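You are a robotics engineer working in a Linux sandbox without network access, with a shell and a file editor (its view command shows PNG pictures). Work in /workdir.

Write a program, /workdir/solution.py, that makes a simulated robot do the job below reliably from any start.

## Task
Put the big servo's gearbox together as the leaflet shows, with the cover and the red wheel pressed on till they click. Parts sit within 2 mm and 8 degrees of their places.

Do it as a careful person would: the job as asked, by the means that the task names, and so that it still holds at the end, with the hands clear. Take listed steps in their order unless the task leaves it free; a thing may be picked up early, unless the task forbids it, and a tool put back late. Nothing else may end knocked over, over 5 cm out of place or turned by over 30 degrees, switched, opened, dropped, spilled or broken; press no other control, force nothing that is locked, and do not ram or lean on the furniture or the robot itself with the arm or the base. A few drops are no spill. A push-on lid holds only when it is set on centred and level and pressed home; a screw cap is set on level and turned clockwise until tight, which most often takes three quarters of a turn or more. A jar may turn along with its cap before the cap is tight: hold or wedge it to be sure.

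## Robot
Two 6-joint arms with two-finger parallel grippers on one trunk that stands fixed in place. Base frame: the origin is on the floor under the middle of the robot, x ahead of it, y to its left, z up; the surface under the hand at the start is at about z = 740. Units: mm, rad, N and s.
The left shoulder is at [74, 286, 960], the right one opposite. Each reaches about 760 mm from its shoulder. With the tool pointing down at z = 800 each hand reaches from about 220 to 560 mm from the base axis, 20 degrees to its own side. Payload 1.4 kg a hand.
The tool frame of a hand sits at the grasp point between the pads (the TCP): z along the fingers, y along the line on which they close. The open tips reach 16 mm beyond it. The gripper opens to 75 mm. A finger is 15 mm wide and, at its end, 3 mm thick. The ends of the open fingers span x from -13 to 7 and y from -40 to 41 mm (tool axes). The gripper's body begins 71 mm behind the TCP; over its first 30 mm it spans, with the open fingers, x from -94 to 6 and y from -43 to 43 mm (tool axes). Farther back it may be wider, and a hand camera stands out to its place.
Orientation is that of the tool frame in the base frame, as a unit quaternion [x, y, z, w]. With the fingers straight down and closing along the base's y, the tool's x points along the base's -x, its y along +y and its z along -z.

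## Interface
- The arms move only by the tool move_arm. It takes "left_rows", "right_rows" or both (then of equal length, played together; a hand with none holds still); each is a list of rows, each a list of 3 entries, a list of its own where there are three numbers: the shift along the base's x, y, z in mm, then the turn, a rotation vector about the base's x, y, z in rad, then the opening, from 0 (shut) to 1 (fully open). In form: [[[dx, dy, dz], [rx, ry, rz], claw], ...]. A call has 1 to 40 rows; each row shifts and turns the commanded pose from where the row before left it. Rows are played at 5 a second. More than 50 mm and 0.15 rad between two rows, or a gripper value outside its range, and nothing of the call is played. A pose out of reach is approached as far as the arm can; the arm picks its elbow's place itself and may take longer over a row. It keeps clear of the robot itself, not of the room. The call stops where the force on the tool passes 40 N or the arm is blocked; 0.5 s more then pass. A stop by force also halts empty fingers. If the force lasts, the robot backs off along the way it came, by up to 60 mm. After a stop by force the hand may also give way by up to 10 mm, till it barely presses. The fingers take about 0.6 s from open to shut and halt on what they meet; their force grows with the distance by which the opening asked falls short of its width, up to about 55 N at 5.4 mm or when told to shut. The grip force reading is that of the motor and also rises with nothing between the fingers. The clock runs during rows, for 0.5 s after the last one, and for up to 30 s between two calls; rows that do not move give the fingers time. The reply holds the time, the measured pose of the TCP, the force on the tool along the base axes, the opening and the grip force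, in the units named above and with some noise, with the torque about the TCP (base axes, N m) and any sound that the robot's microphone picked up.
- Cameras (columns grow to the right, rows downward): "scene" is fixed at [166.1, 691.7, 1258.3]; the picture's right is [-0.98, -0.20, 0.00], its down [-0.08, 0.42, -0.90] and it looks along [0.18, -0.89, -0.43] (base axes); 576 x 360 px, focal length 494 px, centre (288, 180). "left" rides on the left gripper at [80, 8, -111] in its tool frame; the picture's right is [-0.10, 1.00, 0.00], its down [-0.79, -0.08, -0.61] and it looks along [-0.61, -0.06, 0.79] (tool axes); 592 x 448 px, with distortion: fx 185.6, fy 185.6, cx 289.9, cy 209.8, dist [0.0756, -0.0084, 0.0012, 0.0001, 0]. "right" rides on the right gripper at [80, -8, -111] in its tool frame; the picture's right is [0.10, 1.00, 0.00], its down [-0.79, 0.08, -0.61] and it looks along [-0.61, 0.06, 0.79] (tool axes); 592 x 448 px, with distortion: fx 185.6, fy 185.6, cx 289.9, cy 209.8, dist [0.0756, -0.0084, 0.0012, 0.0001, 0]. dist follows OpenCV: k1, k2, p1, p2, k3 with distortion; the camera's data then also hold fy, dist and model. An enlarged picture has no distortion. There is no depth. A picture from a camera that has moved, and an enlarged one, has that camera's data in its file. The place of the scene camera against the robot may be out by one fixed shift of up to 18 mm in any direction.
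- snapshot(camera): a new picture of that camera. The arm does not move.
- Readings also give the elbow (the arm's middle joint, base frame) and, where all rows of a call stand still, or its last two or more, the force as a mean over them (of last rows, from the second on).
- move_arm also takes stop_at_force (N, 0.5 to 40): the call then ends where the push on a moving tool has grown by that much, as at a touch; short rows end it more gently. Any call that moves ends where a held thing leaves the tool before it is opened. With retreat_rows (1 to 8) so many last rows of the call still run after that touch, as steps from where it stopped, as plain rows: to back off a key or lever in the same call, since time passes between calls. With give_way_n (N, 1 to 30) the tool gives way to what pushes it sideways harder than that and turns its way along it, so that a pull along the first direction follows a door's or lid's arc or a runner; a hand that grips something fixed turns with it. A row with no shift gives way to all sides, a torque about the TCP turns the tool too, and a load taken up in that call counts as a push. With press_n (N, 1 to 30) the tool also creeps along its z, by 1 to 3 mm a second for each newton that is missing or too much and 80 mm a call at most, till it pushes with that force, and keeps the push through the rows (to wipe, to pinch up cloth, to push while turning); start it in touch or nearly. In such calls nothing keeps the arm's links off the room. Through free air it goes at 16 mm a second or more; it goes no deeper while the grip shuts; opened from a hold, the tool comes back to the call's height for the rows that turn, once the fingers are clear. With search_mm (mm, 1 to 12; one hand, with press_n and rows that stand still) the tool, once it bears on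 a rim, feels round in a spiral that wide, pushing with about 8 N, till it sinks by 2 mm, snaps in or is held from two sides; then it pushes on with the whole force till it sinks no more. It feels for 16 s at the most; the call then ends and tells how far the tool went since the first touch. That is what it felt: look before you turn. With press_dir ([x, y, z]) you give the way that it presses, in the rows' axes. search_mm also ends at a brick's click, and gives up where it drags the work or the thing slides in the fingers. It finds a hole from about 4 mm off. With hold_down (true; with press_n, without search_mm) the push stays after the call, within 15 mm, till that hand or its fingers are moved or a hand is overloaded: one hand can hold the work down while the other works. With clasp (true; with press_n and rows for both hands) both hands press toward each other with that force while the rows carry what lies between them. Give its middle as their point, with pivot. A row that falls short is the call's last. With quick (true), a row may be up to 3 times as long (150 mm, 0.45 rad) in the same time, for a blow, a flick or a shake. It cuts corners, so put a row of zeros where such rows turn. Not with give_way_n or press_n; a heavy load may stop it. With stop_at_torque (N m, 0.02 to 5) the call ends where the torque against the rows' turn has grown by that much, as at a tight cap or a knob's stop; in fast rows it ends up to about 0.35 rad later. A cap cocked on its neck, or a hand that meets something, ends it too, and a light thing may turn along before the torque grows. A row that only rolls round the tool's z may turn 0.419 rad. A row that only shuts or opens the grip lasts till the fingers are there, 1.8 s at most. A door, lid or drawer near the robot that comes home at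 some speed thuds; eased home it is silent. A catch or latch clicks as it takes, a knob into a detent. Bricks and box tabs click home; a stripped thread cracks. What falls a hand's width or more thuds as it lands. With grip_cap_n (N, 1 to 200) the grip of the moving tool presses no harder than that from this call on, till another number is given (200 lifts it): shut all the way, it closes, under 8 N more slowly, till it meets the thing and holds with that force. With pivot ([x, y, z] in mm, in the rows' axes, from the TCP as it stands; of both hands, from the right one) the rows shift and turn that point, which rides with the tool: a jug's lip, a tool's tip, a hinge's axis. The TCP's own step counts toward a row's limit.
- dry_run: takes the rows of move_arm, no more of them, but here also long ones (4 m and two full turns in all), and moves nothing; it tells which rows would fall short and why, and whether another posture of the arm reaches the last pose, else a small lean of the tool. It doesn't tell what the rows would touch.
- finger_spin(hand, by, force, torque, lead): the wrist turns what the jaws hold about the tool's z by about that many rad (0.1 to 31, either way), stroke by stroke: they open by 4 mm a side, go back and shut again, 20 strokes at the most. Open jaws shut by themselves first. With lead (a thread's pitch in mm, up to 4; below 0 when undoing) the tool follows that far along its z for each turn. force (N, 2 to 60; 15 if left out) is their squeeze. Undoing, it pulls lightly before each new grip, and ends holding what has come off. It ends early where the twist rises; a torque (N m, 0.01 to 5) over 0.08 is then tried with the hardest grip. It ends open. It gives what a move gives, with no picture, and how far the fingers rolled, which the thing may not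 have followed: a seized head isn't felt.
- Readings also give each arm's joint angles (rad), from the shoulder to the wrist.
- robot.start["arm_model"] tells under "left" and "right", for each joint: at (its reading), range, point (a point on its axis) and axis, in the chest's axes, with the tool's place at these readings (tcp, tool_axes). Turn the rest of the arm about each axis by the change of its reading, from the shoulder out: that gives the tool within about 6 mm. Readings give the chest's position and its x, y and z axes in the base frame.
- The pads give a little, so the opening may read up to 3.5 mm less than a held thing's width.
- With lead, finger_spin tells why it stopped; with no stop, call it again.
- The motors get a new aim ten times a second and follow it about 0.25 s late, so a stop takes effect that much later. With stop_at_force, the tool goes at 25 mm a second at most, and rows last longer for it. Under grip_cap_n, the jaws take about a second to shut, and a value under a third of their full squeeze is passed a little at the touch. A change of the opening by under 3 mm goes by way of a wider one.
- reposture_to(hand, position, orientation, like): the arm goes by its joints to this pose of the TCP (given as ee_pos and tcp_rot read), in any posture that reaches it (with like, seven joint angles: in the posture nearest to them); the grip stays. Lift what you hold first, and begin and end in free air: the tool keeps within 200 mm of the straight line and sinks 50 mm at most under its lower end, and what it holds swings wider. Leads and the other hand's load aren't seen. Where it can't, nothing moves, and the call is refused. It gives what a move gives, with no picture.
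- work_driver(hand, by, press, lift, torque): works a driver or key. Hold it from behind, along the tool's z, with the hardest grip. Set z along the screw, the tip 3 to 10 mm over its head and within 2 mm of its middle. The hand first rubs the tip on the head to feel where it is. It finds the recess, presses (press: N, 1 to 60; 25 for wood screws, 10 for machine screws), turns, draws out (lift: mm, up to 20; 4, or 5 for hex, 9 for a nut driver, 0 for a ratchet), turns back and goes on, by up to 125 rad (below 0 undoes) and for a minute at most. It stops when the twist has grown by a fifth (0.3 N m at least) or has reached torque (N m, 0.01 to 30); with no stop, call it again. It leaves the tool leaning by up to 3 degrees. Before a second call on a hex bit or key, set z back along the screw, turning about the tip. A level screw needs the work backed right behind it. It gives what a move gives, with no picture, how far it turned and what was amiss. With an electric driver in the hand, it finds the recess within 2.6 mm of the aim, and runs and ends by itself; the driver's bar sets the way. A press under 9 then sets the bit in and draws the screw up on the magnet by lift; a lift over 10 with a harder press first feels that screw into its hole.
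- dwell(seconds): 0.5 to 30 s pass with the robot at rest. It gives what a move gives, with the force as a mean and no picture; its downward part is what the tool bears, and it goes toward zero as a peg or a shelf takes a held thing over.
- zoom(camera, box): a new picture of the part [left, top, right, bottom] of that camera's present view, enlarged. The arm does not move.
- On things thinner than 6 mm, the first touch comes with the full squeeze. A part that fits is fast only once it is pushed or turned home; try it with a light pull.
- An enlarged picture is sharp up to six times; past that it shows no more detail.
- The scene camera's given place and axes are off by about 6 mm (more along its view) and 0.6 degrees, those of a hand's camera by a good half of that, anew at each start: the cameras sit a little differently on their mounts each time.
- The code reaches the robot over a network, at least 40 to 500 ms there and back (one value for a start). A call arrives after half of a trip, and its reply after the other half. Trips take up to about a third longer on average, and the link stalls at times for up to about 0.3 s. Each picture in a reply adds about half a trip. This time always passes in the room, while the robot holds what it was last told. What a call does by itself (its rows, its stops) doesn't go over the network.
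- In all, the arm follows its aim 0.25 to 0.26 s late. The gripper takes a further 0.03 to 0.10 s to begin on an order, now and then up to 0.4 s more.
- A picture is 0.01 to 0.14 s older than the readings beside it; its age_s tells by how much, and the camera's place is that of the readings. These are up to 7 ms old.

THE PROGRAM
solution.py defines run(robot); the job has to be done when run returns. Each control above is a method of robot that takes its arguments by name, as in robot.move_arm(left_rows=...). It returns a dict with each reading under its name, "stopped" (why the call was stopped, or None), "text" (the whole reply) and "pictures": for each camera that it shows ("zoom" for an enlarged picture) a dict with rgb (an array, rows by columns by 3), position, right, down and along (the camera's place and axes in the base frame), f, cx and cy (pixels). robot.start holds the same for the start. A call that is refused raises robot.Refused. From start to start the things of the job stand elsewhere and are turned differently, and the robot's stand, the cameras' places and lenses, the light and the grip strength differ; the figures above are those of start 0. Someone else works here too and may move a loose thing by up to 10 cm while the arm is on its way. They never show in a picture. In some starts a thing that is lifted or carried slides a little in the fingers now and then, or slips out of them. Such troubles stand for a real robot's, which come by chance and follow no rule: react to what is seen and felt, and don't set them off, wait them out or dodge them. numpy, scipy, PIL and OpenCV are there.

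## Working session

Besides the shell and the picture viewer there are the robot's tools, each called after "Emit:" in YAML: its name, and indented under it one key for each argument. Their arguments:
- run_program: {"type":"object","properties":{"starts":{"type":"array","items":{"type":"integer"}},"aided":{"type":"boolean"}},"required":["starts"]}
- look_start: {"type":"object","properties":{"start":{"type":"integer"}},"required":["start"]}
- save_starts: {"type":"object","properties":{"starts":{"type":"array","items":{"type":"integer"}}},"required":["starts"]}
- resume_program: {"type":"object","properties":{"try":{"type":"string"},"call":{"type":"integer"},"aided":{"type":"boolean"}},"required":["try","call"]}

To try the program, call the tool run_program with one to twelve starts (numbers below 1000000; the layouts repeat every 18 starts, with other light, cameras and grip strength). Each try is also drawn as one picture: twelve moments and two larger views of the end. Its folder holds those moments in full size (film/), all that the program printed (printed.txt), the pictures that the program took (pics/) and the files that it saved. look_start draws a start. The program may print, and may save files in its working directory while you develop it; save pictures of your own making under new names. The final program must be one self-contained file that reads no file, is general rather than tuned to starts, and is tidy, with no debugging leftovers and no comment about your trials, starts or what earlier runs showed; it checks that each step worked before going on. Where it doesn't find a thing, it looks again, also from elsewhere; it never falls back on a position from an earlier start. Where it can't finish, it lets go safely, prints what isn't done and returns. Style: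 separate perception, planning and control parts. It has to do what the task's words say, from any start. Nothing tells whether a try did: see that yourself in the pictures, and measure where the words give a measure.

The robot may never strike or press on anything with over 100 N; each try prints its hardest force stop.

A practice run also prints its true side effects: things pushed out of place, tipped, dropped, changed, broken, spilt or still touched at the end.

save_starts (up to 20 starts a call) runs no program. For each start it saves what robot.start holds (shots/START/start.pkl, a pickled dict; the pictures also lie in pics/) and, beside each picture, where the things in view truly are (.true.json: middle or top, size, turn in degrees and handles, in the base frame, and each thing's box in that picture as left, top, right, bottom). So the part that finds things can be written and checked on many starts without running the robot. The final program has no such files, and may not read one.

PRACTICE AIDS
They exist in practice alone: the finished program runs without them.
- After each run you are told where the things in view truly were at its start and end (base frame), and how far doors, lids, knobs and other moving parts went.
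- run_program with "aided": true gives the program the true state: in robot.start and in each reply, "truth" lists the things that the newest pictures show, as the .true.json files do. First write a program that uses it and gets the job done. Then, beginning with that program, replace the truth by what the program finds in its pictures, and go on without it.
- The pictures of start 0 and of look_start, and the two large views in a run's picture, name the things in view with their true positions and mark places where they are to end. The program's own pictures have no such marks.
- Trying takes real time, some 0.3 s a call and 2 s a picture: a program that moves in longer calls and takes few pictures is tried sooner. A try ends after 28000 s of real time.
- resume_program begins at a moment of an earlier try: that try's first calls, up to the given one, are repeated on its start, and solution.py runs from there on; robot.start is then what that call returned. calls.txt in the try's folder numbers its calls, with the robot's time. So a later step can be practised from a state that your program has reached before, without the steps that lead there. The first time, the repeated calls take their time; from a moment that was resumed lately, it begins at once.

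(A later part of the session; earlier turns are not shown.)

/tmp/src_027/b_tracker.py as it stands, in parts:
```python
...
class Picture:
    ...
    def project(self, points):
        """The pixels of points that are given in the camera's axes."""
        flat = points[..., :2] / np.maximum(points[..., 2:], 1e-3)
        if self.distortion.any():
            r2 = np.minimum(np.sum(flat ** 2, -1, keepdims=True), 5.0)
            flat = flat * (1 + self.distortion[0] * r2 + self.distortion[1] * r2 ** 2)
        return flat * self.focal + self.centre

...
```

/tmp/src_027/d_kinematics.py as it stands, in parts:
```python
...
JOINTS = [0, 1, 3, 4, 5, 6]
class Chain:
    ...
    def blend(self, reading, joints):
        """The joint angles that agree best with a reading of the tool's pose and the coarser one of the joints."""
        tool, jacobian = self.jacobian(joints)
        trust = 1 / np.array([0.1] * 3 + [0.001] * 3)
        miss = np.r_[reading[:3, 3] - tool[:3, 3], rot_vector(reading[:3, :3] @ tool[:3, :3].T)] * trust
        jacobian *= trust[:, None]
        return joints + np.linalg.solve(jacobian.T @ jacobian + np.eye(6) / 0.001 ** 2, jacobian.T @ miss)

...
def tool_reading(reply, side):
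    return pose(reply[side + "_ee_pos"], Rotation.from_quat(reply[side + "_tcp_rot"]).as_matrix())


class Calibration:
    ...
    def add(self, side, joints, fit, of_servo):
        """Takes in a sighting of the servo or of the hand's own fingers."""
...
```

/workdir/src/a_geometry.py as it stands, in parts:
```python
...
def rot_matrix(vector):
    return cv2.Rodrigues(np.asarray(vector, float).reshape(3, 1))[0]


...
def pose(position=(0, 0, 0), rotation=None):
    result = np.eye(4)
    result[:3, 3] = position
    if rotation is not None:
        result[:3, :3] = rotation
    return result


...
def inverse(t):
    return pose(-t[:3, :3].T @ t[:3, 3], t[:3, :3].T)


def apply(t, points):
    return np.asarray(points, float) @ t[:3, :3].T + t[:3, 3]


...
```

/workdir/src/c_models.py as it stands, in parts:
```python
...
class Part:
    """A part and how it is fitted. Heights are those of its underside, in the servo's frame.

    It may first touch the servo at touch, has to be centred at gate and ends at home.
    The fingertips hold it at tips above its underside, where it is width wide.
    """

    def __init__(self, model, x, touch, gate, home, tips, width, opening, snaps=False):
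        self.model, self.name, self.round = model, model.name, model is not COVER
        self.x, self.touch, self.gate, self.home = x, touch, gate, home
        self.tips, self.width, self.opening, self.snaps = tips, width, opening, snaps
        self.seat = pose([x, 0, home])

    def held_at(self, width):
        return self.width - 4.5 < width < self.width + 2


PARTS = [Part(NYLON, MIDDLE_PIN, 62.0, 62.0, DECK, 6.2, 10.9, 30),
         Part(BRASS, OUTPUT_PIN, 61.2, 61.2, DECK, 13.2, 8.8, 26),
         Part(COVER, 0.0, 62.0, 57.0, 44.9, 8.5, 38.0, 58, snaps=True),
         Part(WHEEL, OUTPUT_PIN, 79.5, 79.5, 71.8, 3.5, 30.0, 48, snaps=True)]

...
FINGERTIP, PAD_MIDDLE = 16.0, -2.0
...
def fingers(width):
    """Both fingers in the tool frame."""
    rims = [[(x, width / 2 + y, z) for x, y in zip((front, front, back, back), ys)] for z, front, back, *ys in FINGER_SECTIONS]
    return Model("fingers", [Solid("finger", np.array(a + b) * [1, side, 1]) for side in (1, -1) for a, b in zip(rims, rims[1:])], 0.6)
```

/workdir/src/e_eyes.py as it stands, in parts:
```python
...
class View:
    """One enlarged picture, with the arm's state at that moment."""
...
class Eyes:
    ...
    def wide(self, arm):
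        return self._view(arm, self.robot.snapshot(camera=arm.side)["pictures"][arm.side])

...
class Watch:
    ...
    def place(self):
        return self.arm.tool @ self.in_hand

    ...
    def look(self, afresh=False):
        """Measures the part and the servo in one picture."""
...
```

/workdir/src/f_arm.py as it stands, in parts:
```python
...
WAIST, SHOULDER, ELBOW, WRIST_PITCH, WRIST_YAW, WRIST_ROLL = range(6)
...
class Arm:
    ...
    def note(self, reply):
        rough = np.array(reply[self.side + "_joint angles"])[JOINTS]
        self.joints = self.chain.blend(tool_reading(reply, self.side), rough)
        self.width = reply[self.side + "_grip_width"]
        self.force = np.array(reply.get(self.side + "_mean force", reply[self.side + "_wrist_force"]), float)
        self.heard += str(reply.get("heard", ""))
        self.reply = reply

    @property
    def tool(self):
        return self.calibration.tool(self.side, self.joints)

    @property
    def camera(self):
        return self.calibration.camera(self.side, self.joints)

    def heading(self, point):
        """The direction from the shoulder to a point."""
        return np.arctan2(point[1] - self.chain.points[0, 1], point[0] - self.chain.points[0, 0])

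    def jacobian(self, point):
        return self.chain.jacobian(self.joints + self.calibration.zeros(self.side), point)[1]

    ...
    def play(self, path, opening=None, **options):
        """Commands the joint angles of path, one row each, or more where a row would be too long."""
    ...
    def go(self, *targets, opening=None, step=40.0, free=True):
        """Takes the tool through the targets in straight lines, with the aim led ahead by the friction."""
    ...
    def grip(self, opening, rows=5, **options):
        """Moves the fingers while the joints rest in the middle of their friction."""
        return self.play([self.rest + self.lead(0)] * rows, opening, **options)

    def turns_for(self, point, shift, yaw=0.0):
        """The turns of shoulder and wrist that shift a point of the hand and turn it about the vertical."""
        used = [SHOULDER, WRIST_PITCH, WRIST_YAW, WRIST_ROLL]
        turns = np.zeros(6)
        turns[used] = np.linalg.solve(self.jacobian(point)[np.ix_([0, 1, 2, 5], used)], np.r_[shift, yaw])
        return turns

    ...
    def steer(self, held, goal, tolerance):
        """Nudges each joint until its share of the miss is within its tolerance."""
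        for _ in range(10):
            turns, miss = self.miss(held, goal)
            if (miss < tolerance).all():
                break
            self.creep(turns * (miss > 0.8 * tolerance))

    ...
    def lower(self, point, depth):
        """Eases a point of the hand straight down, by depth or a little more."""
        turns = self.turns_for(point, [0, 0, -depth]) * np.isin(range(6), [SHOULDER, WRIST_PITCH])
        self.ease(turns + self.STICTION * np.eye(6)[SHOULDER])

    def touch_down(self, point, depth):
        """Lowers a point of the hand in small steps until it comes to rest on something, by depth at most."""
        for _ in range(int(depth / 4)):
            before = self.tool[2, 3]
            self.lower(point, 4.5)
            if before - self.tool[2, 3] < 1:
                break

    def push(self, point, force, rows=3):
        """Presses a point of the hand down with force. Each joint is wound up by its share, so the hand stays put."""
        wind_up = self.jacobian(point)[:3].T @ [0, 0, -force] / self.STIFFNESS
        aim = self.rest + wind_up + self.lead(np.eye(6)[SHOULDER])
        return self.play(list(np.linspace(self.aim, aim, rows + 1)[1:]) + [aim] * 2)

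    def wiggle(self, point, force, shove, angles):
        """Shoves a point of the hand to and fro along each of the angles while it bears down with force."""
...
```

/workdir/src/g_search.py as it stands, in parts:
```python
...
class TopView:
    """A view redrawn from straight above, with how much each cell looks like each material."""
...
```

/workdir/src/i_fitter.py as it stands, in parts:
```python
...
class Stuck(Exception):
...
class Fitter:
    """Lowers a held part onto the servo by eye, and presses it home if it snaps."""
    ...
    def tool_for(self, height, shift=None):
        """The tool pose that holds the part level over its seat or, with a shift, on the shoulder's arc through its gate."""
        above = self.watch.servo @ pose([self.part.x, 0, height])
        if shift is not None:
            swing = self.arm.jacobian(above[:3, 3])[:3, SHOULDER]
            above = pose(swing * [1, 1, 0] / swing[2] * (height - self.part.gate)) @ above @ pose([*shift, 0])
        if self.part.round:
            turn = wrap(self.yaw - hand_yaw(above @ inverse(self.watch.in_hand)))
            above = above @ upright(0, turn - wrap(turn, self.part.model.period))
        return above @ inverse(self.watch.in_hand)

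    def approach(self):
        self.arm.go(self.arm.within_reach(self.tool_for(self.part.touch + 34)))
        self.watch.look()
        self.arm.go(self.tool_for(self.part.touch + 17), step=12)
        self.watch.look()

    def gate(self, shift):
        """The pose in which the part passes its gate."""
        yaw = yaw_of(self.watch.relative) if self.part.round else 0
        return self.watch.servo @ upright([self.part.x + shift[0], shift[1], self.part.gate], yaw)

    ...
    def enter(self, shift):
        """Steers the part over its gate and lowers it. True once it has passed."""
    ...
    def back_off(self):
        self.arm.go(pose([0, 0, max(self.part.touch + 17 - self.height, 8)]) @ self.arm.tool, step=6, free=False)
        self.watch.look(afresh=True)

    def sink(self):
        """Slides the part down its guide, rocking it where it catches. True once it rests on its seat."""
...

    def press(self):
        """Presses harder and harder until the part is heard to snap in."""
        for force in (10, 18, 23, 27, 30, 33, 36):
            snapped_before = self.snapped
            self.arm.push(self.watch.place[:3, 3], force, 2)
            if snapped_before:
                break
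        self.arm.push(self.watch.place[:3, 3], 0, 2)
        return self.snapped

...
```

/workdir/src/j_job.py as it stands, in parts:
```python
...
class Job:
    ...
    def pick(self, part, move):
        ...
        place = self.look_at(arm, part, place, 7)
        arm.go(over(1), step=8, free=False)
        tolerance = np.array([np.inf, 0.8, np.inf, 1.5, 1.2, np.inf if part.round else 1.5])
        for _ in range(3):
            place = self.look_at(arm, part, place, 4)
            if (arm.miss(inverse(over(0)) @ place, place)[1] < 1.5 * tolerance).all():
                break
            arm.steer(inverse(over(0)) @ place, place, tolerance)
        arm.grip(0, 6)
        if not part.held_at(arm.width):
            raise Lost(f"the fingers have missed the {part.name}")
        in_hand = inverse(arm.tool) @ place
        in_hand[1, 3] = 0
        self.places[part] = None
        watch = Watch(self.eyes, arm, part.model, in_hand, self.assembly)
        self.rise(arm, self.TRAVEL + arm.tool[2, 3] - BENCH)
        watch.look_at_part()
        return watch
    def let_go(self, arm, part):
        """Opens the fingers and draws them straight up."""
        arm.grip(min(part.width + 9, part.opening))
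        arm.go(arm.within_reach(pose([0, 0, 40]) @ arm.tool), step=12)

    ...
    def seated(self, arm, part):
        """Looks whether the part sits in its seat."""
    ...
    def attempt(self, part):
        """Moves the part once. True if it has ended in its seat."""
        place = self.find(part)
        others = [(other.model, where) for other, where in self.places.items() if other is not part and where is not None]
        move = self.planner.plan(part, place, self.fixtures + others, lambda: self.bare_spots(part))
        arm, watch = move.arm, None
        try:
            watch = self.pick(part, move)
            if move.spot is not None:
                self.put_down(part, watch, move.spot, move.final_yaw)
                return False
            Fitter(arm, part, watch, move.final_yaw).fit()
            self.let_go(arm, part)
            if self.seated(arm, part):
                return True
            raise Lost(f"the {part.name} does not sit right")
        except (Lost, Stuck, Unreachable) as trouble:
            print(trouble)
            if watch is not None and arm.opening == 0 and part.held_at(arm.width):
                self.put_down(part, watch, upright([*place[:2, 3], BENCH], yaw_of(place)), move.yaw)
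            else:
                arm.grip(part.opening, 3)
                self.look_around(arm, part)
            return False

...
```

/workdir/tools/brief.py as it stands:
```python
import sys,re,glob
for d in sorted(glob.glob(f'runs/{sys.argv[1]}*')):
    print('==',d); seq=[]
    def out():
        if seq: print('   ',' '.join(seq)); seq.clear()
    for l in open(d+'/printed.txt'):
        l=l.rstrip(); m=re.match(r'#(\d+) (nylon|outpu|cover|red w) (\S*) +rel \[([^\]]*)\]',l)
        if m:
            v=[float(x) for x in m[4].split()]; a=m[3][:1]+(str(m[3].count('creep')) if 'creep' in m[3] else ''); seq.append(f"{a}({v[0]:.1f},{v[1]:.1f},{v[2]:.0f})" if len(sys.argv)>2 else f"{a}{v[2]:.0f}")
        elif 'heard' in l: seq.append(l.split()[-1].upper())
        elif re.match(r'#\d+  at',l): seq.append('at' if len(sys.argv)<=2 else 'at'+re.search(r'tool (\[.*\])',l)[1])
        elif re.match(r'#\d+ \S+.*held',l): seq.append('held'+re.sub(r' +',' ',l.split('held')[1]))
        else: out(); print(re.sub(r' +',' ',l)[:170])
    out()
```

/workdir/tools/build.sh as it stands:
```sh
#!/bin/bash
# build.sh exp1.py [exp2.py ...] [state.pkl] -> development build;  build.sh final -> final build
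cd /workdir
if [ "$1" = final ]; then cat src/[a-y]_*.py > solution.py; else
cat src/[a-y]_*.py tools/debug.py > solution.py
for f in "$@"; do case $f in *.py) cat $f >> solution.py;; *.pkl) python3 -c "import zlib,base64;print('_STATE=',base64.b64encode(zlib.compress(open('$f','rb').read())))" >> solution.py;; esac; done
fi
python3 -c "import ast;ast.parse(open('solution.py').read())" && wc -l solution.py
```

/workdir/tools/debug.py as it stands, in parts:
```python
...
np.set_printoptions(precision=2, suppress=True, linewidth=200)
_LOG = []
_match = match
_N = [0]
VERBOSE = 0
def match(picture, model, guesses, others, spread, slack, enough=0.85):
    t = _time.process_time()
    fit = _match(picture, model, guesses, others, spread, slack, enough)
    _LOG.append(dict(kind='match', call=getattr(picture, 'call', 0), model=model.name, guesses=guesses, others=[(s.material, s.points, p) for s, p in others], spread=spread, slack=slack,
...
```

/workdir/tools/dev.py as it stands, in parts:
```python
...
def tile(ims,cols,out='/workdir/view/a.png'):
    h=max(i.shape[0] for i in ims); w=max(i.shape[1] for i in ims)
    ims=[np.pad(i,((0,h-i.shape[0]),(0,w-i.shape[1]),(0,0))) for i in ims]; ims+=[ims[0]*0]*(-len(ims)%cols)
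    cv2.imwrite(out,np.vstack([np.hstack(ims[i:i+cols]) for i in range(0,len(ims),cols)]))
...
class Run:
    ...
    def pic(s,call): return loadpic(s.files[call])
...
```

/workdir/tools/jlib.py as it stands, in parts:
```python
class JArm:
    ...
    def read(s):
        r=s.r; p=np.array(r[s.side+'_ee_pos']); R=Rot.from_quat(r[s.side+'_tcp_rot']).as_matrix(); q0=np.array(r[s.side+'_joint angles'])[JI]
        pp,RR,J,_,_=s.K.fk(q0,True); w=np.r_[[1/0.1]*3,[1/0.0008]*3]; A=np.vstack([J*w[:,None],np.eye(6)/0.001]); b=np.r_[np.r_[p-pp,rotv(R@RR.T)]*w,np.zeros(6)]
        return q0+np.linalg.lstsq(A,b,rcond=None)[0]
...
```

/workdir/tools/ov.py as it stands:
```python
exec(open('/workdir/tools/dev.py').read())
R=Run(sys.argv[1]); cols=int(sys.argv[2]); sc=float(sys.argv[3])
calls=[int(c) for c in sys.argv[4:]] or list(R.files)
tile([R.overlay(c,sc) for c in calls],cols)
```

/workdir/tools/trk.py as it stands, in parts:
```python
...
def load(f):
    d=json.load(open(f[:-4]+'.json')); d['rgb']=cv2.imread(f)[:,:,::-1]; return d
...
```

```bash
cd /workdir && cp -r src /tmp/src_031 && python3 - <<'E'
import re
def sub(f,a,b):
    s=open(f).read(); assert s.count(a)==1,(f,a,s.count(a)); open(f,'w').write(s.replace(a,b))
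sub('src/f_arm.py','''    def turns_for(self, point''','''    def squeeze(self):
        self.grip(0, 6, grip_cap_n=200)

    def release(self, opening):
        """Eases the grip off by degrees before it opens, so that no strained finger flicks what it held."""
        for cap in (25, 12, 5):
            self.play([self.aim] * 2, grip_cap_n=cap)
        self.grip(opening)

    def turns_for(self, point''')
sub('src/f_arm.py','''    def heading(self, point):''','''    @property
    def snapped(self):
        """Whether a catch has been heard to take, and not to let go since."""
        return max(self.heard.rfind("snap"), self.heard.rfind("click")) > self.heard.rfind("pop")

    def heading(self, point):''')
sub('src/i_fitter.py','''        """The tool pose that holds the part level over its seat or, with a shift, on the shoulder's arc through its gate."""
        above = self.watch.servo @ pose([self.part.x, 0, height])
        if shift is not None:
            swing = self.arm.jacobian(above[:3, 3])[:3, SHOULDER]
            above = pose(swing * [1, 1, 0] / swing[2] * (height - self.part.gate)) @ above @ pose([*shift, 0])
''','''        """The tool pose that holds the part over its seat or, with a shift, on the shoulder's arc through its gate.

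        The part leans so that the arc leaves it level just short of home.
        """
        above = self.watch.servo @ pose([self.part.x, 0, height])
        swing = self.arm.jacobian(above[:3, 3])[:, SHOULDER]
        swing /= swing[2]
        above[:3, :3] = rot_matrix(swing[3:] * (self.part.touch + 3 - self.part.home)) @ above[:3, :3]
        if shift is not None:
            above = pose(swing[:3] * [1, 1, 0] * (height - self.part.gate)) @ above @ pose([*shift, 0])
''')
s=open('src/i_fitter.py').read()
i=s.index('    def press(self):')
s=s[:i]+'''    def press(self, point, forces):
        """Presses harder and harder until the part is heard to snap in."""
        for force in forces:
            if self.arm.snapped:
                break
            self.arm.push(point, force, 2)
        self.arm.push(point, 3, 2)

    def fit(self):
        self.approach()
        self.arm.heard = ""
        for shift in self.SHIFTS:
            if self.enter(shift) and self.sink():
                if self.part.snaps:
                    self.press(self.watch.place[:3, 3], (10, 17, 21, 24, 27))
                return
            self.back_off()
        raise Stuck(f"the {self.part.name} does not go into its seat")

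    def press_from_above(self):
        """Presses on the part, which lies free in its seat, with the tips of the shut fingers."""
        top = apply(self.watch.servo @ self.part.seat, [self.part.button, 0, self.part.model.height])
        tips = pose([PAD_MIDDLE, 0, FINGERTIP])
        over = pose(top + [0, 0, 30], self.arm.tool[:3, :3]) @ inverse(tips)
        self.arm.go(over)
        self.arm.squeeze()
        self.arm.go(pose([0, 0, -22]) @ over, step=6)
        self.arm.steer(tips, pose(top + [0, 0, 6], self.arm.tool[:3, :3]), np.array([np.inf, 3, np.inf, 1.5, 1.5, np.inf]))
        self.arm.touch_down(top, 20)
        self.press(top, (10, 17, 22, 26, 30, 34))
        self.arm.go(pose([0, 0, 25]) @ over, step=12, opening=self.part.opening)
'''
open('src/i_fitter.py','w').write(s)
sub('src/c_models.py','''    The fingertips hold it at tips above its underside, where it is width wide.
    """

    def __init__(self, model, x, touch, gate, home, tips, width, opening, snaps=False):''','''    The fingertips hold it at tips above its underside, where it is width wide.
    A part that snaps has a button: the x of the place on its top where it may be pressed.
    """

    def __init__(self, model, x, touch, gate, home, tips, width, opening, button=None):''')
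sub('src/c_models.py','''        self.tips, self.width, self.opening, self.snaps = tips, width, opening, snaps
''','''        self.tips, self.width, self.opening = tips, width, opening
        self.button, self.snaps = button, button is not None
''')
sub('src/c_models.py','58, snaps=True)','58, button=14.0)')
sub('src/c_models.py','48, snaps=True)','48, button=0.0)')
sub('src/j_job.py','        arm.grip(0, 6)\n','        arm.squeeze()\n')
sub('src/j_job.py','        arm.grip(min(part.width + 9, part.opening))\n','        arm.release(min(part.width + 9, part.opening))\n')
sub('src/j_job.py','''            Fitter(arm, part, watch, move.final_yaw).fit()
            self.let_go(arm, part)
''','''            fitter = Fitter(arm, part, watch, move.final_yaw)
            fitter.fit()
            self.let_go(arm, part)
            if part.snaps and not arm.snapped and self.seated(arm, part):
                fitter.press_from_above()
''')
sub('tools/debug.py','''_LOG = []
''','''_LOG = []
_print = print
_TR = open('trace.txt', 'w')
def print(*a):
    _print(*a, file=_TR, flush=True)
    if not str(a[0]).lstrip().startswith('#') or 'pop' in str(a) or 'stopped' in str(a) or 'thud' in str(a) or globals().get('LOUD'): _print(*a)
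''')
sub('tools/brief.py',"open(d+'/printed.txt')","open((glob.glob(d+'/trace.txt')+[d+'/printed.txt'])[0])")
E
cat > exp/pop3.py <<'E'

LOUD = 1
_p0 = Fitter.press
_first = set()
def _press(self, point, forces):
    if self.part not in _first:
        _first.add(self.part); forces = ()
    _p0(self, point, forces)
    print('#', _N[0], 'pressed', _ACT, self.arm.snapped, self.arm.reply[self.arm.side + '_ft_torque'])
Fitter.press = _press
E
tools/build.sh exp/pop3.py runs/031_start52/state_137.pkl; grep -h "grasp_force" -r runs/03*/printed.txt | head -1; python3 - <<'E'
import pickle,glob
for d in sorted(glob.glob('/workdir/runs/02[79]*')+glob.glob('/workdir/runs/031*')):
    L=pickle.load(open(d+'/log.pkl','rb')); print(d[-7:],[max(e['reply'].get(s+'_grasp_force',0) for e in L if 'reply' in e) for s in('left','right')],end='; ')
E
```

```text
1703 solution.py
left_grasp_force: 58.0
start36 [55.9, 55.6]; start37 [54.9, 55.0]; start42 [54.5, 54.7]; start46 [57.9, 57.9]; start53 [57.3, 57.7]; start38 [51.3, 51.7]; start39 [58.7, 0.3]; start44 [58.1, 57.3]; start48 [51.5, 51.6]; start49 [0.2, 53.8]; start52 [58.7, 0.2]; 
```

Emit:
resume_program:
  try: "031_start52"
  call: 137

```text
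start 52: the program ran to its end; ended at 398 s after 89 calls; force stops 0; side effects: none; picture: runs/036_start52/film.png
truly, at the start (base frame, mm): nylon gear middle [366.0, 12.0, 746.0], turned -93.0 degrees; output gear middle [310.0, 209.0, 753.0], turned 90.0 degrees; gear cover middle [277.0, -41.0, 751.0], turned 111.0 degrees; servo wheel middle [432.0, 41.0, 745.0], turned -154.0 degrees; new propeller middle [345.0, -200.0, 746.0], turned 0.0 degrees; spinner nut middle [280.0, -265.0, 755.0], turned -90.0 degrees; cracked propeller middle [215.0, -340.0, 746.0], turned -90.0 degrees; leaflet middle [640.0, 107.0, 873.0], turned -88.0 degrees
truly, at the end (base frame, mm): nylon gear middle [385.0, 129.0, 798.0], turned -89.0 degrees; output gear middle [385.0, 110.0, 806.0], turned 89.0 degrees; gear cover middle [385.0, 120.0, 797.0], turned -90.0 degrees; servo wheel middle [385.0, 110.0, 818.0], turned -150.0 degrees; cracked propeller middle [215.0, -340.0, 746.0], turned -90.0 degrees; spinner nut middle [280.0, -265.0, 755.0], turned -90.0 degrees; scrap tray middle [335.0, -545.0, 752.0], turned -90.0 degrees; new propeller middle [345.0, -200.0, 746.0], turned 0.0 degrees; plywood rib middle [380.0, -709.0, 763.0], turned -90.0 degrees; leaflet middle [634.0, -370.0, 873.0], turned -90.0 degrees; plywood rib middle [380.0, -735.0, 763.0], turned -90.0 degrees; end rib middle [380.0, -761.0, 763.0], turned -90.0 degrees
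24.76] [-0.4 -0.2] w 37.1 0.92 0.85
#160 cover go           rel [-0.08 -0.78 80.98] tilt [-1.4 -2.8] yaw 0.7 F 1 held [  1.53   0.16 -24.78] [-0.4 -0.2] w 37.1 0.94 0.94
#163 cover go           rel [-1.87 -3.9  69.45] tilt [-1.6 -3.1] yaw -0.2 F 1 held [  1.52   0.15 -24.79] [-0.4 -0.2] w 37.1 0.90 0.83
#166 cover creep,creep  rel [-2.39 -5.04 69.35] tilt [-1.8 -3.4] yaw -0.3 F -0 held [  1.51   0.07 -24.78] [-0.4 -0.1] w 37.1 0.89 0.85
#168 cover ease         rel [ 0.41  1.59 53.68] tilt [-0.7 -0.9] yaw -0.3 F 1 held [  1.46   0.18 -24.81] [-0.5 -0.2] w 37.1 0.94 0.99
#170 cover ease         rel [-0.61 -0.77 52.49] tilt [-1.  -1.2] yaw -0.2 F 5 held [  1.43   0.16 -24.83] [-0.5 -0.2] w 37.1 0.75 0.97
#172 cover ease         rel [-1.07 -1.39 52.36] tilt [-1.  -1.4] yaw -0.3 F 6 held [  1.44   0.17 -24.82] [-0.5 -0.2] w 37.1 0.70 0.99
#174 cover wiggle       rel [ 1.33 -0.89 49.62] tilt [ 0.  -1.1] yaw -0.2 F 2 held [  1.9    0.11 -25.17] [-0.1 -0.3] w 37.1 0.62 0.85 0.98
   #175 text: heard: snap
#176 cover ease         rel [-0.27  0.27 45.44] tilt [-0.7 -0.4] yaw -0.3 F 4 held [  1.11   0.3  -24.33] [-0.6 -0.5] w 37.1 0.55 0.98 0.93
# 177 pressed ['push3=6'] True [0.03, 0.35, -0.13]
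#184 SEATED cover True t 315 [-0.   0.1  0.1  0.2  0.5 -0.4] 0.81 1.00
#184 PLAN red wheel at [425.  58.] yaw -2: left cost 0.0 pitch 0.0 yaw -34->-29 
#189  at [423.4  53.9 737.7] in tool [-2.5 -4.4 74.2] 0.93 0.96
#192  at [422.6  53.3 737.4] in tool [-0.7 -1.4 34.9] 0.94 0.75
#195  at [422.5  53.3 738.1] in tool [-0.7  0.2 21.3] 0.70
#199  at [422.5  54.7 738.8] in tool [-0.8  0.6 19.3] 0.68
#203 red w grip,go      F -2 held [  1.21  -0.12 -20.29] [0.2 0.2] w 28.6 0.79
#206 red w go           rel [  0.99   0.65 112.59] tilt [ 1.4 -0.9] yaw -90.4 F -0 held [  1.13  -0.12 -20.37] [0.2 0.2] w 28.6 0.85 0.86
#209 red w go           rel [-0.3  -1.47 98.36] tilt [ 1.5 -1. ] yaw -90.2 F 1 held [  1.17  -0.11 -20.32] [0.2 0.2] w 28.6 0.90 0.86
#212 red w go           rel [-1.56 -2.73 86.28] tilt [ 1.5 -1.1] yaw -89.4 F 1 held [  1.16  -0.11 -20.32] [0.2 0.2] w 28.6 0.94 0.89
#214 red w ease         rel [ 0.38  0.6  76.05] tilt [ 0.1 -0.2] yaw -89.5 F 1 held [  1.18  -0.11 -20.3 ] [0.2 0.2] w 28.6 0.95 0.87
   #215 text: heard: snap
#216 red w ease         rel [-0.25 -0.55 70.88] tilt [ 0.1 -0.2] yaw -89.6 F 2 held [  1.17  -0.12 -20.3 ] [0.2 0.2] w 28.6 0.91 0.83
# 217 pressed ['push3=5'] True [0.02, -0.01, 0.03]
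#224 SEATED red wheel True t 391 [0.1 0.2 0.2 0.4 0.2 0.2] 0.87 0.94
```

```bash
cd /workdir && cat >> exp/pop3.py <<'E'
def _sink(self):
    for _ in range(12):
        before, point = self.height, self.watch.place[:3, 3]
        if before < self.part.home + 5.5: return True
        self.arm.lower(point, 1)
        self.watch.look()
        if before - self.height < 0.7:
            x, y = (self.gate((0, 0)) - self.watch.place)[:2, 3]
            self.arm.wiggle(point, 0.5, 3, np.arctan2(y, x) + np.array([0, np.pi / 2]))
            self.watch.look()
Fitter.sink = _sink
def _press(self, point, forces):
    if self.part not in _first:
        _first.add(self.part); return
    _p0(self, point, forces)
    print('#', _N[0], 'pressed', _ACT, self.arm.snapped, self.arm.reply[self.arm.side + '_ft_torque'], apply(inverse(self.watch.servo) @ self.arm.tool, [PAD_MIDDLE, 0, FINGERTIP]))
Fitter.press = _press
E
tools/build.sh exp/pop3.py runs/031_start52/state_137.pkl
```

```text
1720 solution.py
```

Emit:
resume_program:
  try: "031_start52"
  call: 137

```text
start 52: the program crashed; ended at 580 s after 205 calls; force stops 0; side effects: none; picture: runs/037_start52/film.png
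truly, at the start (base frame, mm): nylon gear middle [366.0, 12.0, 746.0], turned -93.0 degrees; output gear middle [310.0, 209.0, 753.0], turned 90.0 degrees; gear cover middle [277.0, -41.0, 751.0], turned 111.0 degrees; servo wheel middle [432.0, 41.0, 745.0], turned -154.0 degrees; new propeller middle [345.0, -200.0, 746.0], turned 0.0 degrees; spinner nut middle [280.0, -265.0, 755.0], turned -90.0 degrees; cracked propeller middle [215.0, -340.0, 746.0], turned -90.0 degrees; leaflet middle [640.0, 107.0, 873.0], turned -88.0 degrees
truly, at the end (base frame, mm): gear cover middle [385.0, 120.0, 797.0], turned -90.0 degrees; servo wheel middle [380.0, 114.0, 820.0], turned -141.0 degrees; spinner nut middle [280.0, -265.0, 755.0], turned -90.0 degrees; new propeller middle [345.0, -200.0, 746.0], turned 0.0 degrees; cracked propeller middle [215.0, -340.0, 746.0], turned -90.0 degrees; leaflet middle [634.0, -370.0, 873.0], turned -90.0 degrees; scrap tray middle [335.0, -545.0, 752.0], turned -90.0 degrees; leaflet middle [711.0, 111.0, 873.0], turned -102.0 degrees
.4 18.3] 0.66
#221  at [422.8  54.1 739.4] in tool [-2.9 -0.8 18.7] 0.67
#225 red w grip,go      F -2 held [  3.67  -0.07 -19.64] [ 0.5 -0.1] w 28.3 0.82
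#229 red w go           rel [ -1.29   0.06 111.39] tilt [ 1.7 -0.7] yaw -90.3 F 0 held [  3.57  -0.05 -19.72] [ 0.5 -0.1] w 28.3 0.81 0.93
#232 red w go           rel [ 0.29 -0.26 97.96] tilt [ 1.8 -0.8] yaw -90.1 F 1 held [  3.58  -0.07 -19.71] [ 0.5 -0.1] w 28.3 0.87 0.92
#235 red w go           rel [-0.92 -2.69 86.65] tilt [ 1.7 -0.8] yaw -89.9 F 1 held [  3.62  -0.05 -19.67] [ 0.5 -0.1] w 28.3 0.94 0.92
#241 red w creep,creep,creep,creep,creep rel [-2.55 -2.32 86.31] tilt [ 1.5 -1.3] yaw -90.2 F -0 held [  3.56  -0.06 -19.72] [ 0.5 -0.1] w 28.3 0.93 0.92
#245 red w creep,creep,creep rel [-0.01 -3.08 86.61] tilt [ 1.7 -0.5] yaw -90.2 F -1 held [  3.56  -0.06 -19.72] [ 0.5 -0.1] w 28.3 0.93 0.92
#248 red w creep,creep  rel [-2.71 -1.66 86.75] tilt [ 1.3 -1.4] yaw -89.9 F 0 held [  3.58  -0.06 -19.71] [ 0.5 -0.1] w 28.3 0.92 0.91
#251 red w creep,creep  rel [-0.68 -2.97 86.7 ] tilt [ 1.7 -0.7] yaw -90.2 F 0 held [  3.57  -0.07 -19.72] [ 0.5 -0.1] w 28.3 0.95 0.91
#253 red w ease         rel [ 1.42  0.47 76.78] tilt [0.2 0.1] yaw -90.2 F 2 held [  3.58  -0.06 -19.69] [ 0.5 -0.1] w 28.3 0.95 0.90
#260 SEATED red wheel False t 438 [ 1.6  1.3  3.6  0.1 -0.  -1.5] 0.89 0.18
#261 SEATED red wheel False t 438 [ 1.5  1.3  3.6  0.1  0.  -1.7] 0.89 0.18
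the red wheel does not sit right
#276 PLAN red wheel at [658. 274.] yaw 0: left cost 5.8 pitch -0.48 yaw -2->-29 
the red wheel is not where it was
Traceback (most recent call last):
  File "solution.py", line 1689, in run
    if not any(job.attempt(part) for _ in range(job.ATTEMPTS)): break
           ~~~^^^^^^^^^^^^^^^^^^^^^^^^^^^^^^^^^^^^^^^^^^^^^^^^
  File "solution.py", line 1689, in <genexpr>
    if not any(job.attempt(part) for _ in range(job.ATTEMPTS)): break
               ~~~~~~~~~~~^^^^^^
  File "solution.py", line 1680, in _attempt2
    checkpoint(self); return _attempt(self, part)
                             ~~~~~~~~^^^^^^^^^^^^
  File "solution.py", line 1543, in attempt
    place = self.find(part)
  File "solution.py", line 1460, in find
    raise NotFound(f"the {part.name} is not found")
<run_path>.NotFound: the red wheel is not found
```

```bash
cd /workdir && grep -v "  at \|go  " runs/037_start52/trace.txt | cut -c1-170 | head -24; python3 tools/ov.py 037 2 1.2 260 276
```

```text
#137 PLAN cover at [273. -36.] yaw -67: left cost 5.3 pitch 0.0 yaw -67->92 
#175 cover creep,creep,creep,creep rel [-1.79 -4.63 67.45] tilt [-1.5 -3.2] yaw -0.2 F -1 held [  1.95   0.12 -22.98] [-0.2 -0.1] w 37.2 0.88 0.84
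#177 cover ease         rel [ 0.77  1.42 52.75] tilt [-0.5 -0.9] yaw -0.3 F 1 held [  1.94   0.15 -22.97] [-0.2 -0.1] w 37.2 0.89 0.98
#179 cover ease         rel [ 0.44  0.81 52.56] tilt [-0.6 -0.9] yaw -0.2 F 4 held [  1.87   0.15 -23.02] [-0.3 -0.1] w 37.2 0.80 0.88
#181 cover wiggle       rel [-0.68  1.67 51.09] tilt [-0.8 -0.7] yaw -0.4 F 1 held [  1.85   0.16 -23.05] [-0.3 -0.1] w 37.2 0.71 0.99
#183 cover ease         rel [-0.26  0.08 45.86] tilt [-0.5 -0.6] yaw -0.4 F 0 held [  1.78   0.15 -23.06] [-0.3 -0.1] w 37.2 0.92 0.93
#190 SEATED cover True t 321 [-0.2 -0.2  1.5  0.3  0.5 -0.2] 0.82 1.00
   #197 text: heard: snap
# 199 pressed ['grip', 'go', 'go', 'grip', 'go', 'creep', 'ease', 'ease', 'push3=6'] True [0.05, 0.01, 0.0] [14.31  2.32 67.37]
#202 SEATED cover True t 341 [ 0.  -0.  -0.1  0.1  0.5 -0.2] 0.83 0.99
#202 PLAN red wheel at [425.  58.] yaw -2: left cost 0.0 pitch 0.0 yaw -34->-29 
#241 red w creep,creep,creep,creep,creep rel [-2.55 -2.32 86.31] tilt [ 1.5 -1.3] yaw -90.2 F -0 held [  3.56  -0.06 -19.72] [ 0.5 -0.1] w 28.3 0.93 0.92
#245 red w creep,creep,creep rel [-0.01 -3.08 86.61] tilt [ 1.7 -0.5] yaw -90.2 F -1 held [  3.56  -0.06 -19.72] [ 0.5 -0.1] w 28.3 0.93 0.92
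#248 red w creep,creep  rel [-2.71 -1.66 86.75] tilt [ 1.3 -1.4] yaw -89.9 F 0 held [  3.58  -0.06 -19.71] [ 0.5 -0.1] w 28.3 0.92 0.91
#251 red w creep,creep  rel [-0.68 -2.97 86.7 ] tilt [ 1.7 -0.7] yaw -90.2 F 0 held [  3.57  -0.07 -19.72] [ 0.5 -0.1] w 28.3 0.95 0.91
#253 red w ease         rel [ 1.42  0.47 76.78] tilt [0.2 0.1] yaw -90.2 F 2 held [  3.58  -0.06 -19.69] [ 0.5 -0.1] w 28.3 0.95 0.90
#260 SEATED red wheel False t 438 [ 1.6  1.3  3.6  0.1 -0.  -1.5] 0.89 0.18
#261 SEATED red wheel False t 438 [ 1.5  1.3  3.6  0.1  0.  -1.7] 0.89 0.18
the red wheel does not sit right
#276 PLAN red wheel at [658. 274.] yaw 0: left cost 5.8 pitch -0.48 yaw -2->-29 
the red wheel is not where it was
```

View /workdir/runs/037_start52/film.png

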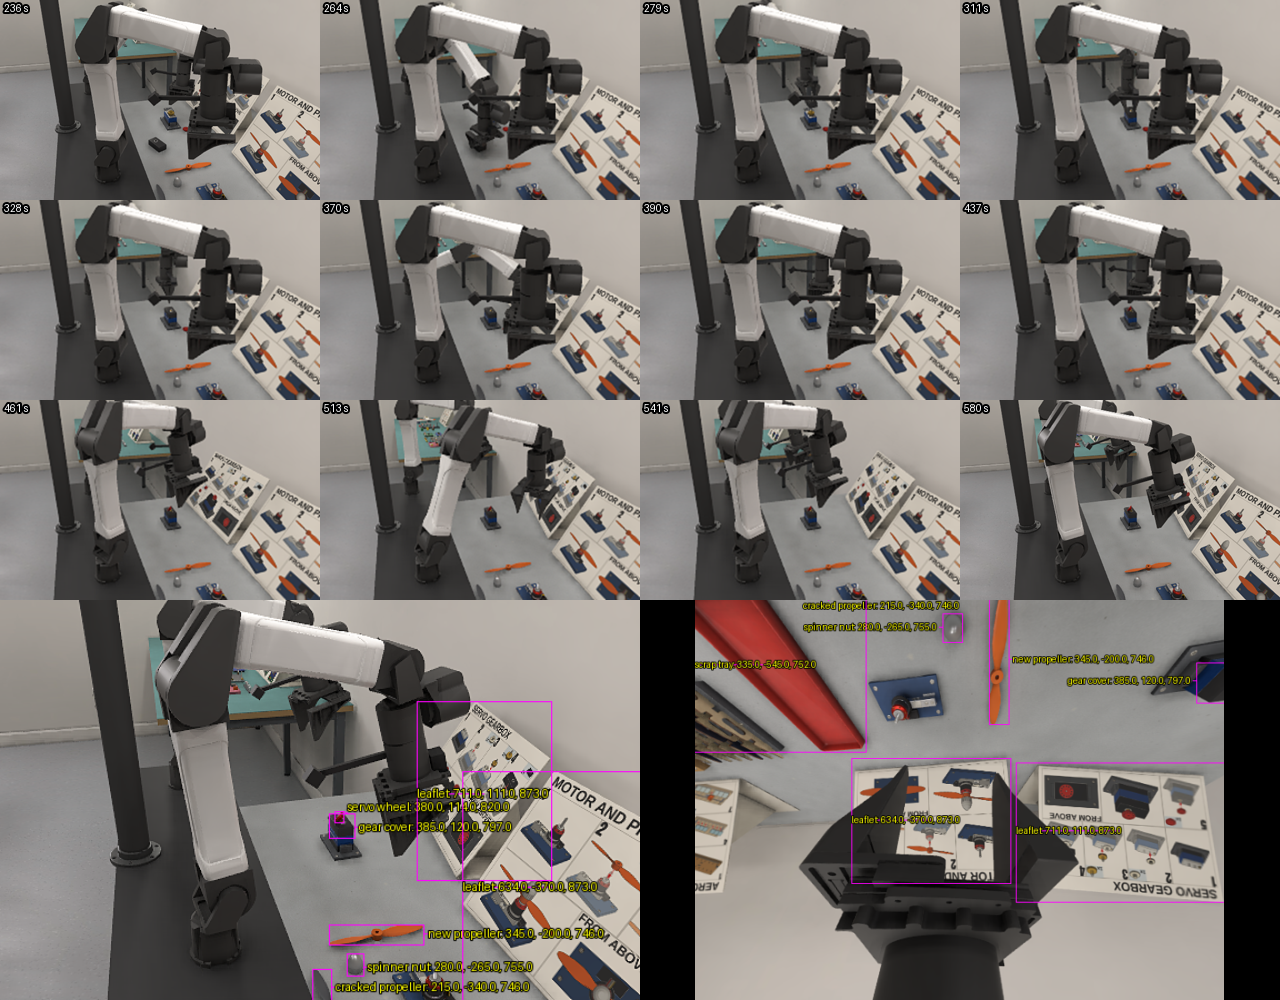

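View /workdir/view/a.png

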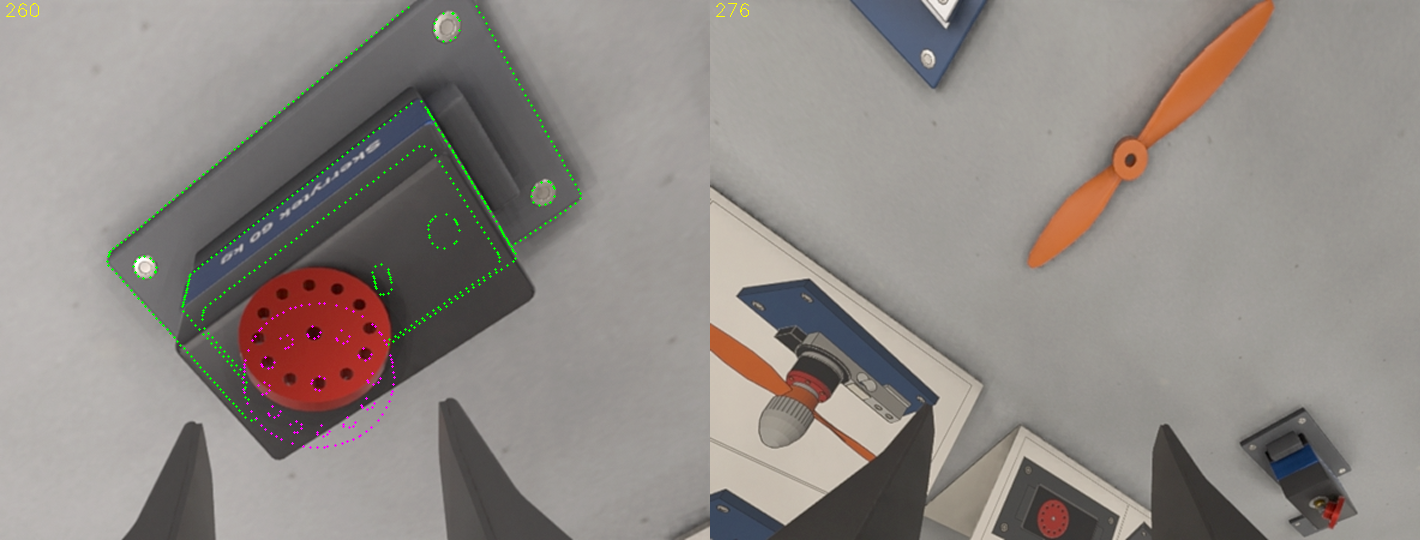

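```bash
cd /workdir && cat tools/truths.py | head -20; ls shots | tr '\n' ' '; python3 - <<'E'
import json,glob
seen={}
for s in range(18):
    T={}
    for f in glob.glob(f'/workdir/shots/{s}/pics/*.true.json')+glob.glob(f'/workdir/shots/{s}/*.true.json'):
        d=json.load(open(f))
        for t in (d if isinstance(d,list) else d.get('things',[])):
            T[t['name']+str(round(t.get('centre',[0,0])[1]/300))]=t
    print(s,[(k[:7],t.get('centre'),t.get('yaw')) for k,t in T.items() if 'leaflet' in k and abs(t['centre'][1])<300], [t['centre'][:2] for k,t in T.items() if k.startswith(('nylon','output','gear','servo'))])
    for k,t in T.items(): seen[k[:-1].rstrip('-')]=t.get('size')
print(seen)
E
```

```text
import pickle,json,glob,numpy as np
for s in range(18):
    d=pickle.load(open(f'shots/{s}/start.pkl','rb'))
    T={}
    for f in glob.glob(f'shots/{s}/pics/*.true.json'):
        for t in json.load(open(f))['things']: T[t['name']]=t
    print(s,'L',d['left_ee_pos'],'R',d['right_ee_pos'],'scene',d['pictures']['scene']['position'],d['pictures']['scene']['f'],d['pictures']['left']['f'],d['pictures']['left']['rgb'].shape)
    print('   ',*[f"{n}:{T[n]['centre']} {T[n]['yaw']} t{T[n]['tilt']};" for n in ['nylon gear','output gear','gear cover','servo wheel','leaflet'] if n in T], [n for n in T if n not in ['nylon gear','output gear','gear cover','servo wheel','leaflet','new propeller','spinner nut','cracked propeller']])
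0 1 10 11 12 13 14 15 16 17 2 3 36 37 4 42 46 5 53 6 7 8 9 0 [('leaflet', [659.0, -6.0, 873.0], -103.0)] [[366.0, -244.0], [247.0, 86.0], [244.0, -28.0], [459.0, -116.0]]
1 [('leaflet', [654.0, 98.0, 873.0], -87.0)] [[364.0, 137.0], [253.0, 131.0], [343.0, -61.0], [475.0, -87.0]]
2 [('leaflet', [608.0, -29.0, 873.0], -97.0)] [[449.0, -1.0], [427.0, -132.0], [286.0, -46.0], [277.0, 43.0]]
3 [('leaflet', [650.0, 46.0, 873.0], -85.0)] [[463.0, 45.0], [487.0, 230.0], [284.0, -7.0], [249.0, -81.0]]
4 [('leaflet', [660.0, 8.0, 873.0], -91.0)] [[336.0, 87.0], [251.0, -38.0], [392.0, -179.0], [475.0, -68.0]]
5 [('leaflet', [610.0, -19.0, 873.0], -89.0)] [[227.0, 57.0], [337.0, 84.0], [234.0, -36.0], [305.0, -82.0]]
6 [] [[561.0, 45.0], [359.0, -26.0], [384.0, 76.0], [523.0, -55.0]]
7 [('leaflet', [602.0, -86.0, 873.0], -104.0)] [[260.0, -214.0], [300.0, -70.0], [384.0, 38.0], [308.0, -148.0]]
8 [('leaflet', [641.0, -2.0, 873.0], -84.0)] [[483.0, 53.0], [278.0, 78.0], [362.0, -149.0], [329.0, 165.0]]
9 [('leaflet', [702.0, 42.0, 873.0], -101.0)] [[437.0, -53.0], [398.0, 255.0], [276.0, -56.0], [359.0, 139.0]]
10 [] [[410.0, 149.0], [359.0, 121.0], [517.0, 9.0], [367.0, -54.0]]
11 [('leaflet', [673.0, -121.0, 873.0], -92.0)] [[301.0, 34.0], [365.0, -131.0], [399.0, -275.0], [324.0, -272.0]]
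12 [('leaflet', [680.0, 37.0, 873.0], -89.0)] [[418.0, -94.0], [497.0, -119.0], [517.0, 16.0], [319.0, 40.0]]
13 [('leaflet', [665.0, -82.0, 873.0], -92.0)] [[312.0, -20.0], [510.0, -96.0], [320.0, -167.0], [432.0, -252.0]]
14 [('leaflet', [632.0, -47.0, 873.0], -99.0)] [[417.0, -235.0], [392.0, -162.0], [253.0, -147.0], [283.0, -59.0]]
15 [('leaflet', [661.0, -61.0, 873.0], -78.0)] [[485.0, -117.0], [317.0, 15.0], [353.0, -211.0], [346.0, 140.0]]
16 [('leaflet', [640.0, 107.0, 873.0], -88.0)] [[366.0, 12.0], [310.0, 209.0], [277.0, -41.0], [432.0, 42.0]]
17 [('leaflet', [721.0, 11.0, 873.0], -92.0)] [[452.0, -144.0], [412.0, 13.0], [424.0, 156.0], [347.0, 79.0]]
{'nylon gear': [25.0, 25.0, 12.0], 'output gear': [27.0, 27.0, 27.0], 'gear cover': [70.0, 38.0, 22.0], 'servo wheel': [30.0, 30.0, 11.0], 'new propeller': [176.0, 21.0, 12.0], 'spinner nut': [26.0, 26.0, 31.0], 'cracked propeller': [176.0, 21.0, 12.0], 'leaflet': [420.0, 193.0, 265.0], 'scrap tray': [100.0, 230.0, 25.0], 'plywood rib': [4.0, 170.0, 37.0]}
```

```bash
cd /workdir && cat tools/surv.py tools/t_search.py tools/v_search.py; ls runs/037_start52; python3 - <<'E'
exec(open('/workdir/tools/dev.py').read())
R=Run('037')
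for e in R.M:
    if 261<e['call']<=285: print(e['call'],e['model'],round(e['share'],2),e['count'],e['place'][:3,3].round())
print([c for c in R.files if c>255])
E
```

```text
exec(open('/workdir/tools/dev.py').read())
def survey(d):
    V,T,start=pickle.load(open(d+'/survey.pkl','rb')); C=Calibration(start)
    f=sorted(glob.glob(d+'/pics/*zoom*.png'))
    return [View(loadpic(x),s,q,75,C) for x,(s,q) in zip(f,V)],T,start
exec(open('/workdir/tools/surv.py').read())
import time
N={'nylon gear':NYLON,'output gear':BRASS,'gear cover':COVER,'servo wheel':WHEEL}
for d in sorted(glob.glob(sys.argv[1])):
    V,T,st=survey(d)
    for v in V:
        t=time.time(); tv=TopView(v); c=tv.candidates(SERVO); out=f"{d[-7:]} {v.side[0]} servo "; oth=[]
        if c:
            fs=[v.fit(SERVO,[nudged(c[0][0],[0,0,0,0,0,k])],(),(10,10,10,.06,.06,.1),20) for k in(0,np.pi)]; f=max(fs,key=lambda f:f.share); S=v.camera@f.place
            out+=f" fit {fs[0].share:.2f} {fs[1].share:.2f} {S[:3,3].round()} {np.degrees(yaw_of(S)):.0f}"
            if f.share>0.6: oth=[(SERVO,S)]
        tv=TopView(v,oth); pass
        for n,M in N.items():
            out+=f" {n.split()[0][0] if M is not WHEEL else 'w'}:"
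            for p,s in tv.candidates(M,4 if M is NYLON else 2):
                e=np.linalg.norm(p[:2,3]-T[n]['centre'][:2])
                f=max([v.fit(M.plain(),[nudged(p,[0,0,0,0,0,k])],oth,(8,8,8,.03,.03,.1),12) for k in((0,np.pi) if M is COVER else(0,))],key=lambda f:f.share)
                
                if e>70 and f.share<0.6: continue
                out+=f"[{e:.0f}|{s:.2f}|{f.share:.2f}|{f.count}|{(v.camera@f.place)[2,3]-(S[2,3] if oth else 740):.0f}"+(f"|{np.degrees(wrap(yaw_of(v.camera@f.place)-np.radians(T[n]['yaw']+180))):.0f}" if M is COVER else '')+"]"
        print(out.replace('0.','.'))
exec(open('/workdir/tools/surv.py').read())
ims=[]
for a in sys.argv[1:]:
    d,k=a.split(':'); V,T,st=survey(glob.glob(f'runs/*start{d}')[0]); v=V[int(k)]; tv=TopView(v)
    pix=v.picture.project(apply(inverse(v.camera),np.dstack([tv.CELLS,np.full(tv.CORE.shape,750)]))).astype(np.float32)
    im=(cv2.remap(v.picture.rgb,pix,None,1)*tv.seen[...,None]).astype(np.uint8)[:,:,::-1].copy()
    for p,s in tv.candidates(NYLON): cv2.circle(im,(int((p[1,3]+420)/2),int((p[0,3]-130)/2)),10,(0,255,0))
    ims+=[im,(np.dstack([tv.looks['nylon gear']]*3)*255).astype(np.uint8),(np.dstack([tv.cluttered]*3)*255).astype(np.uint8)]
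tile(ims,3)
calls.txt
film
film.png
log.pkl
pics
printed.txt
solution.py
state_137.pkl
state_202.pkl
state_263.pkl
state_287.pkl
trace.txt
275 red wheel 0.39 102 [233. -79. 384.]
283 red wheel 0.07 102 [ -5. -69. 169.]
[260, 261, 263, 268, 269, 275, 276, 283, 287, 294, 295, 302, 303, 308, 309, 314, 315, 320, 321, 327, 328, 335, 336, 341, 342]
```

```bash
cd /workdir && cat >> tools/dev.py <<'E'
def load_state(f):
    class U(pickle.Unpickler):
        def persistent_load(self,p): return PARTS[p[1]] if p[0]=='part' else None if p[0] in('robot','none') else globals()[p[1]]
        def find_class(self,m,n): return globals()[n] if n in globals() and m.startswith(('<','__main')) else super().find_class(m,n)
    return U(open(f,'rb')).load()[1]
def run_view(R,call,C=None):
    if C is None:
        if not hasattr(R,'job'): R.job=load_state(sorted(glob.glob(R.d+'/state_*.pkl'))[0])
        C=R.job.calibration
    side=[e for e in R.L if e['kind'] in('zoom','snapshot') and e['call']==call][0]['kw']['camera']
    rp=[e for e in R.L if e['kind'] in('move_arm','dwell','start') and e['call']<call][-1]['reply']
    q=C.chains[side].blend(tool_reading(rp,side),np.array(rp[side+'_joint angles'])[JOINTS])
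    return View(R.pic(call),side,q,rp[side+'_grip_width'],C)
def top_image(tv):
    v=tv.view; pix=v.picture.project(apply(inverse(v.camera),np.dstack([tv.CELLS,np.full(tv.CORE.shape,750)]))).astype(np.float32)
    return (cv2.remap(v.picture.rgb,pix,None,1)*tv.seen[...,None]).astype(np.uint8)[:,:,::-1].copy()
E
python3 - <<'E'
exec(open('/workdir/tools/dev.py').read())
R=Run('037')
tile([top_image(TopView(run_view(R,c))) for c in (268,269,263,275,276,287,294,295,302,303,308,309)],3)
E
```

```text
(no output)
```

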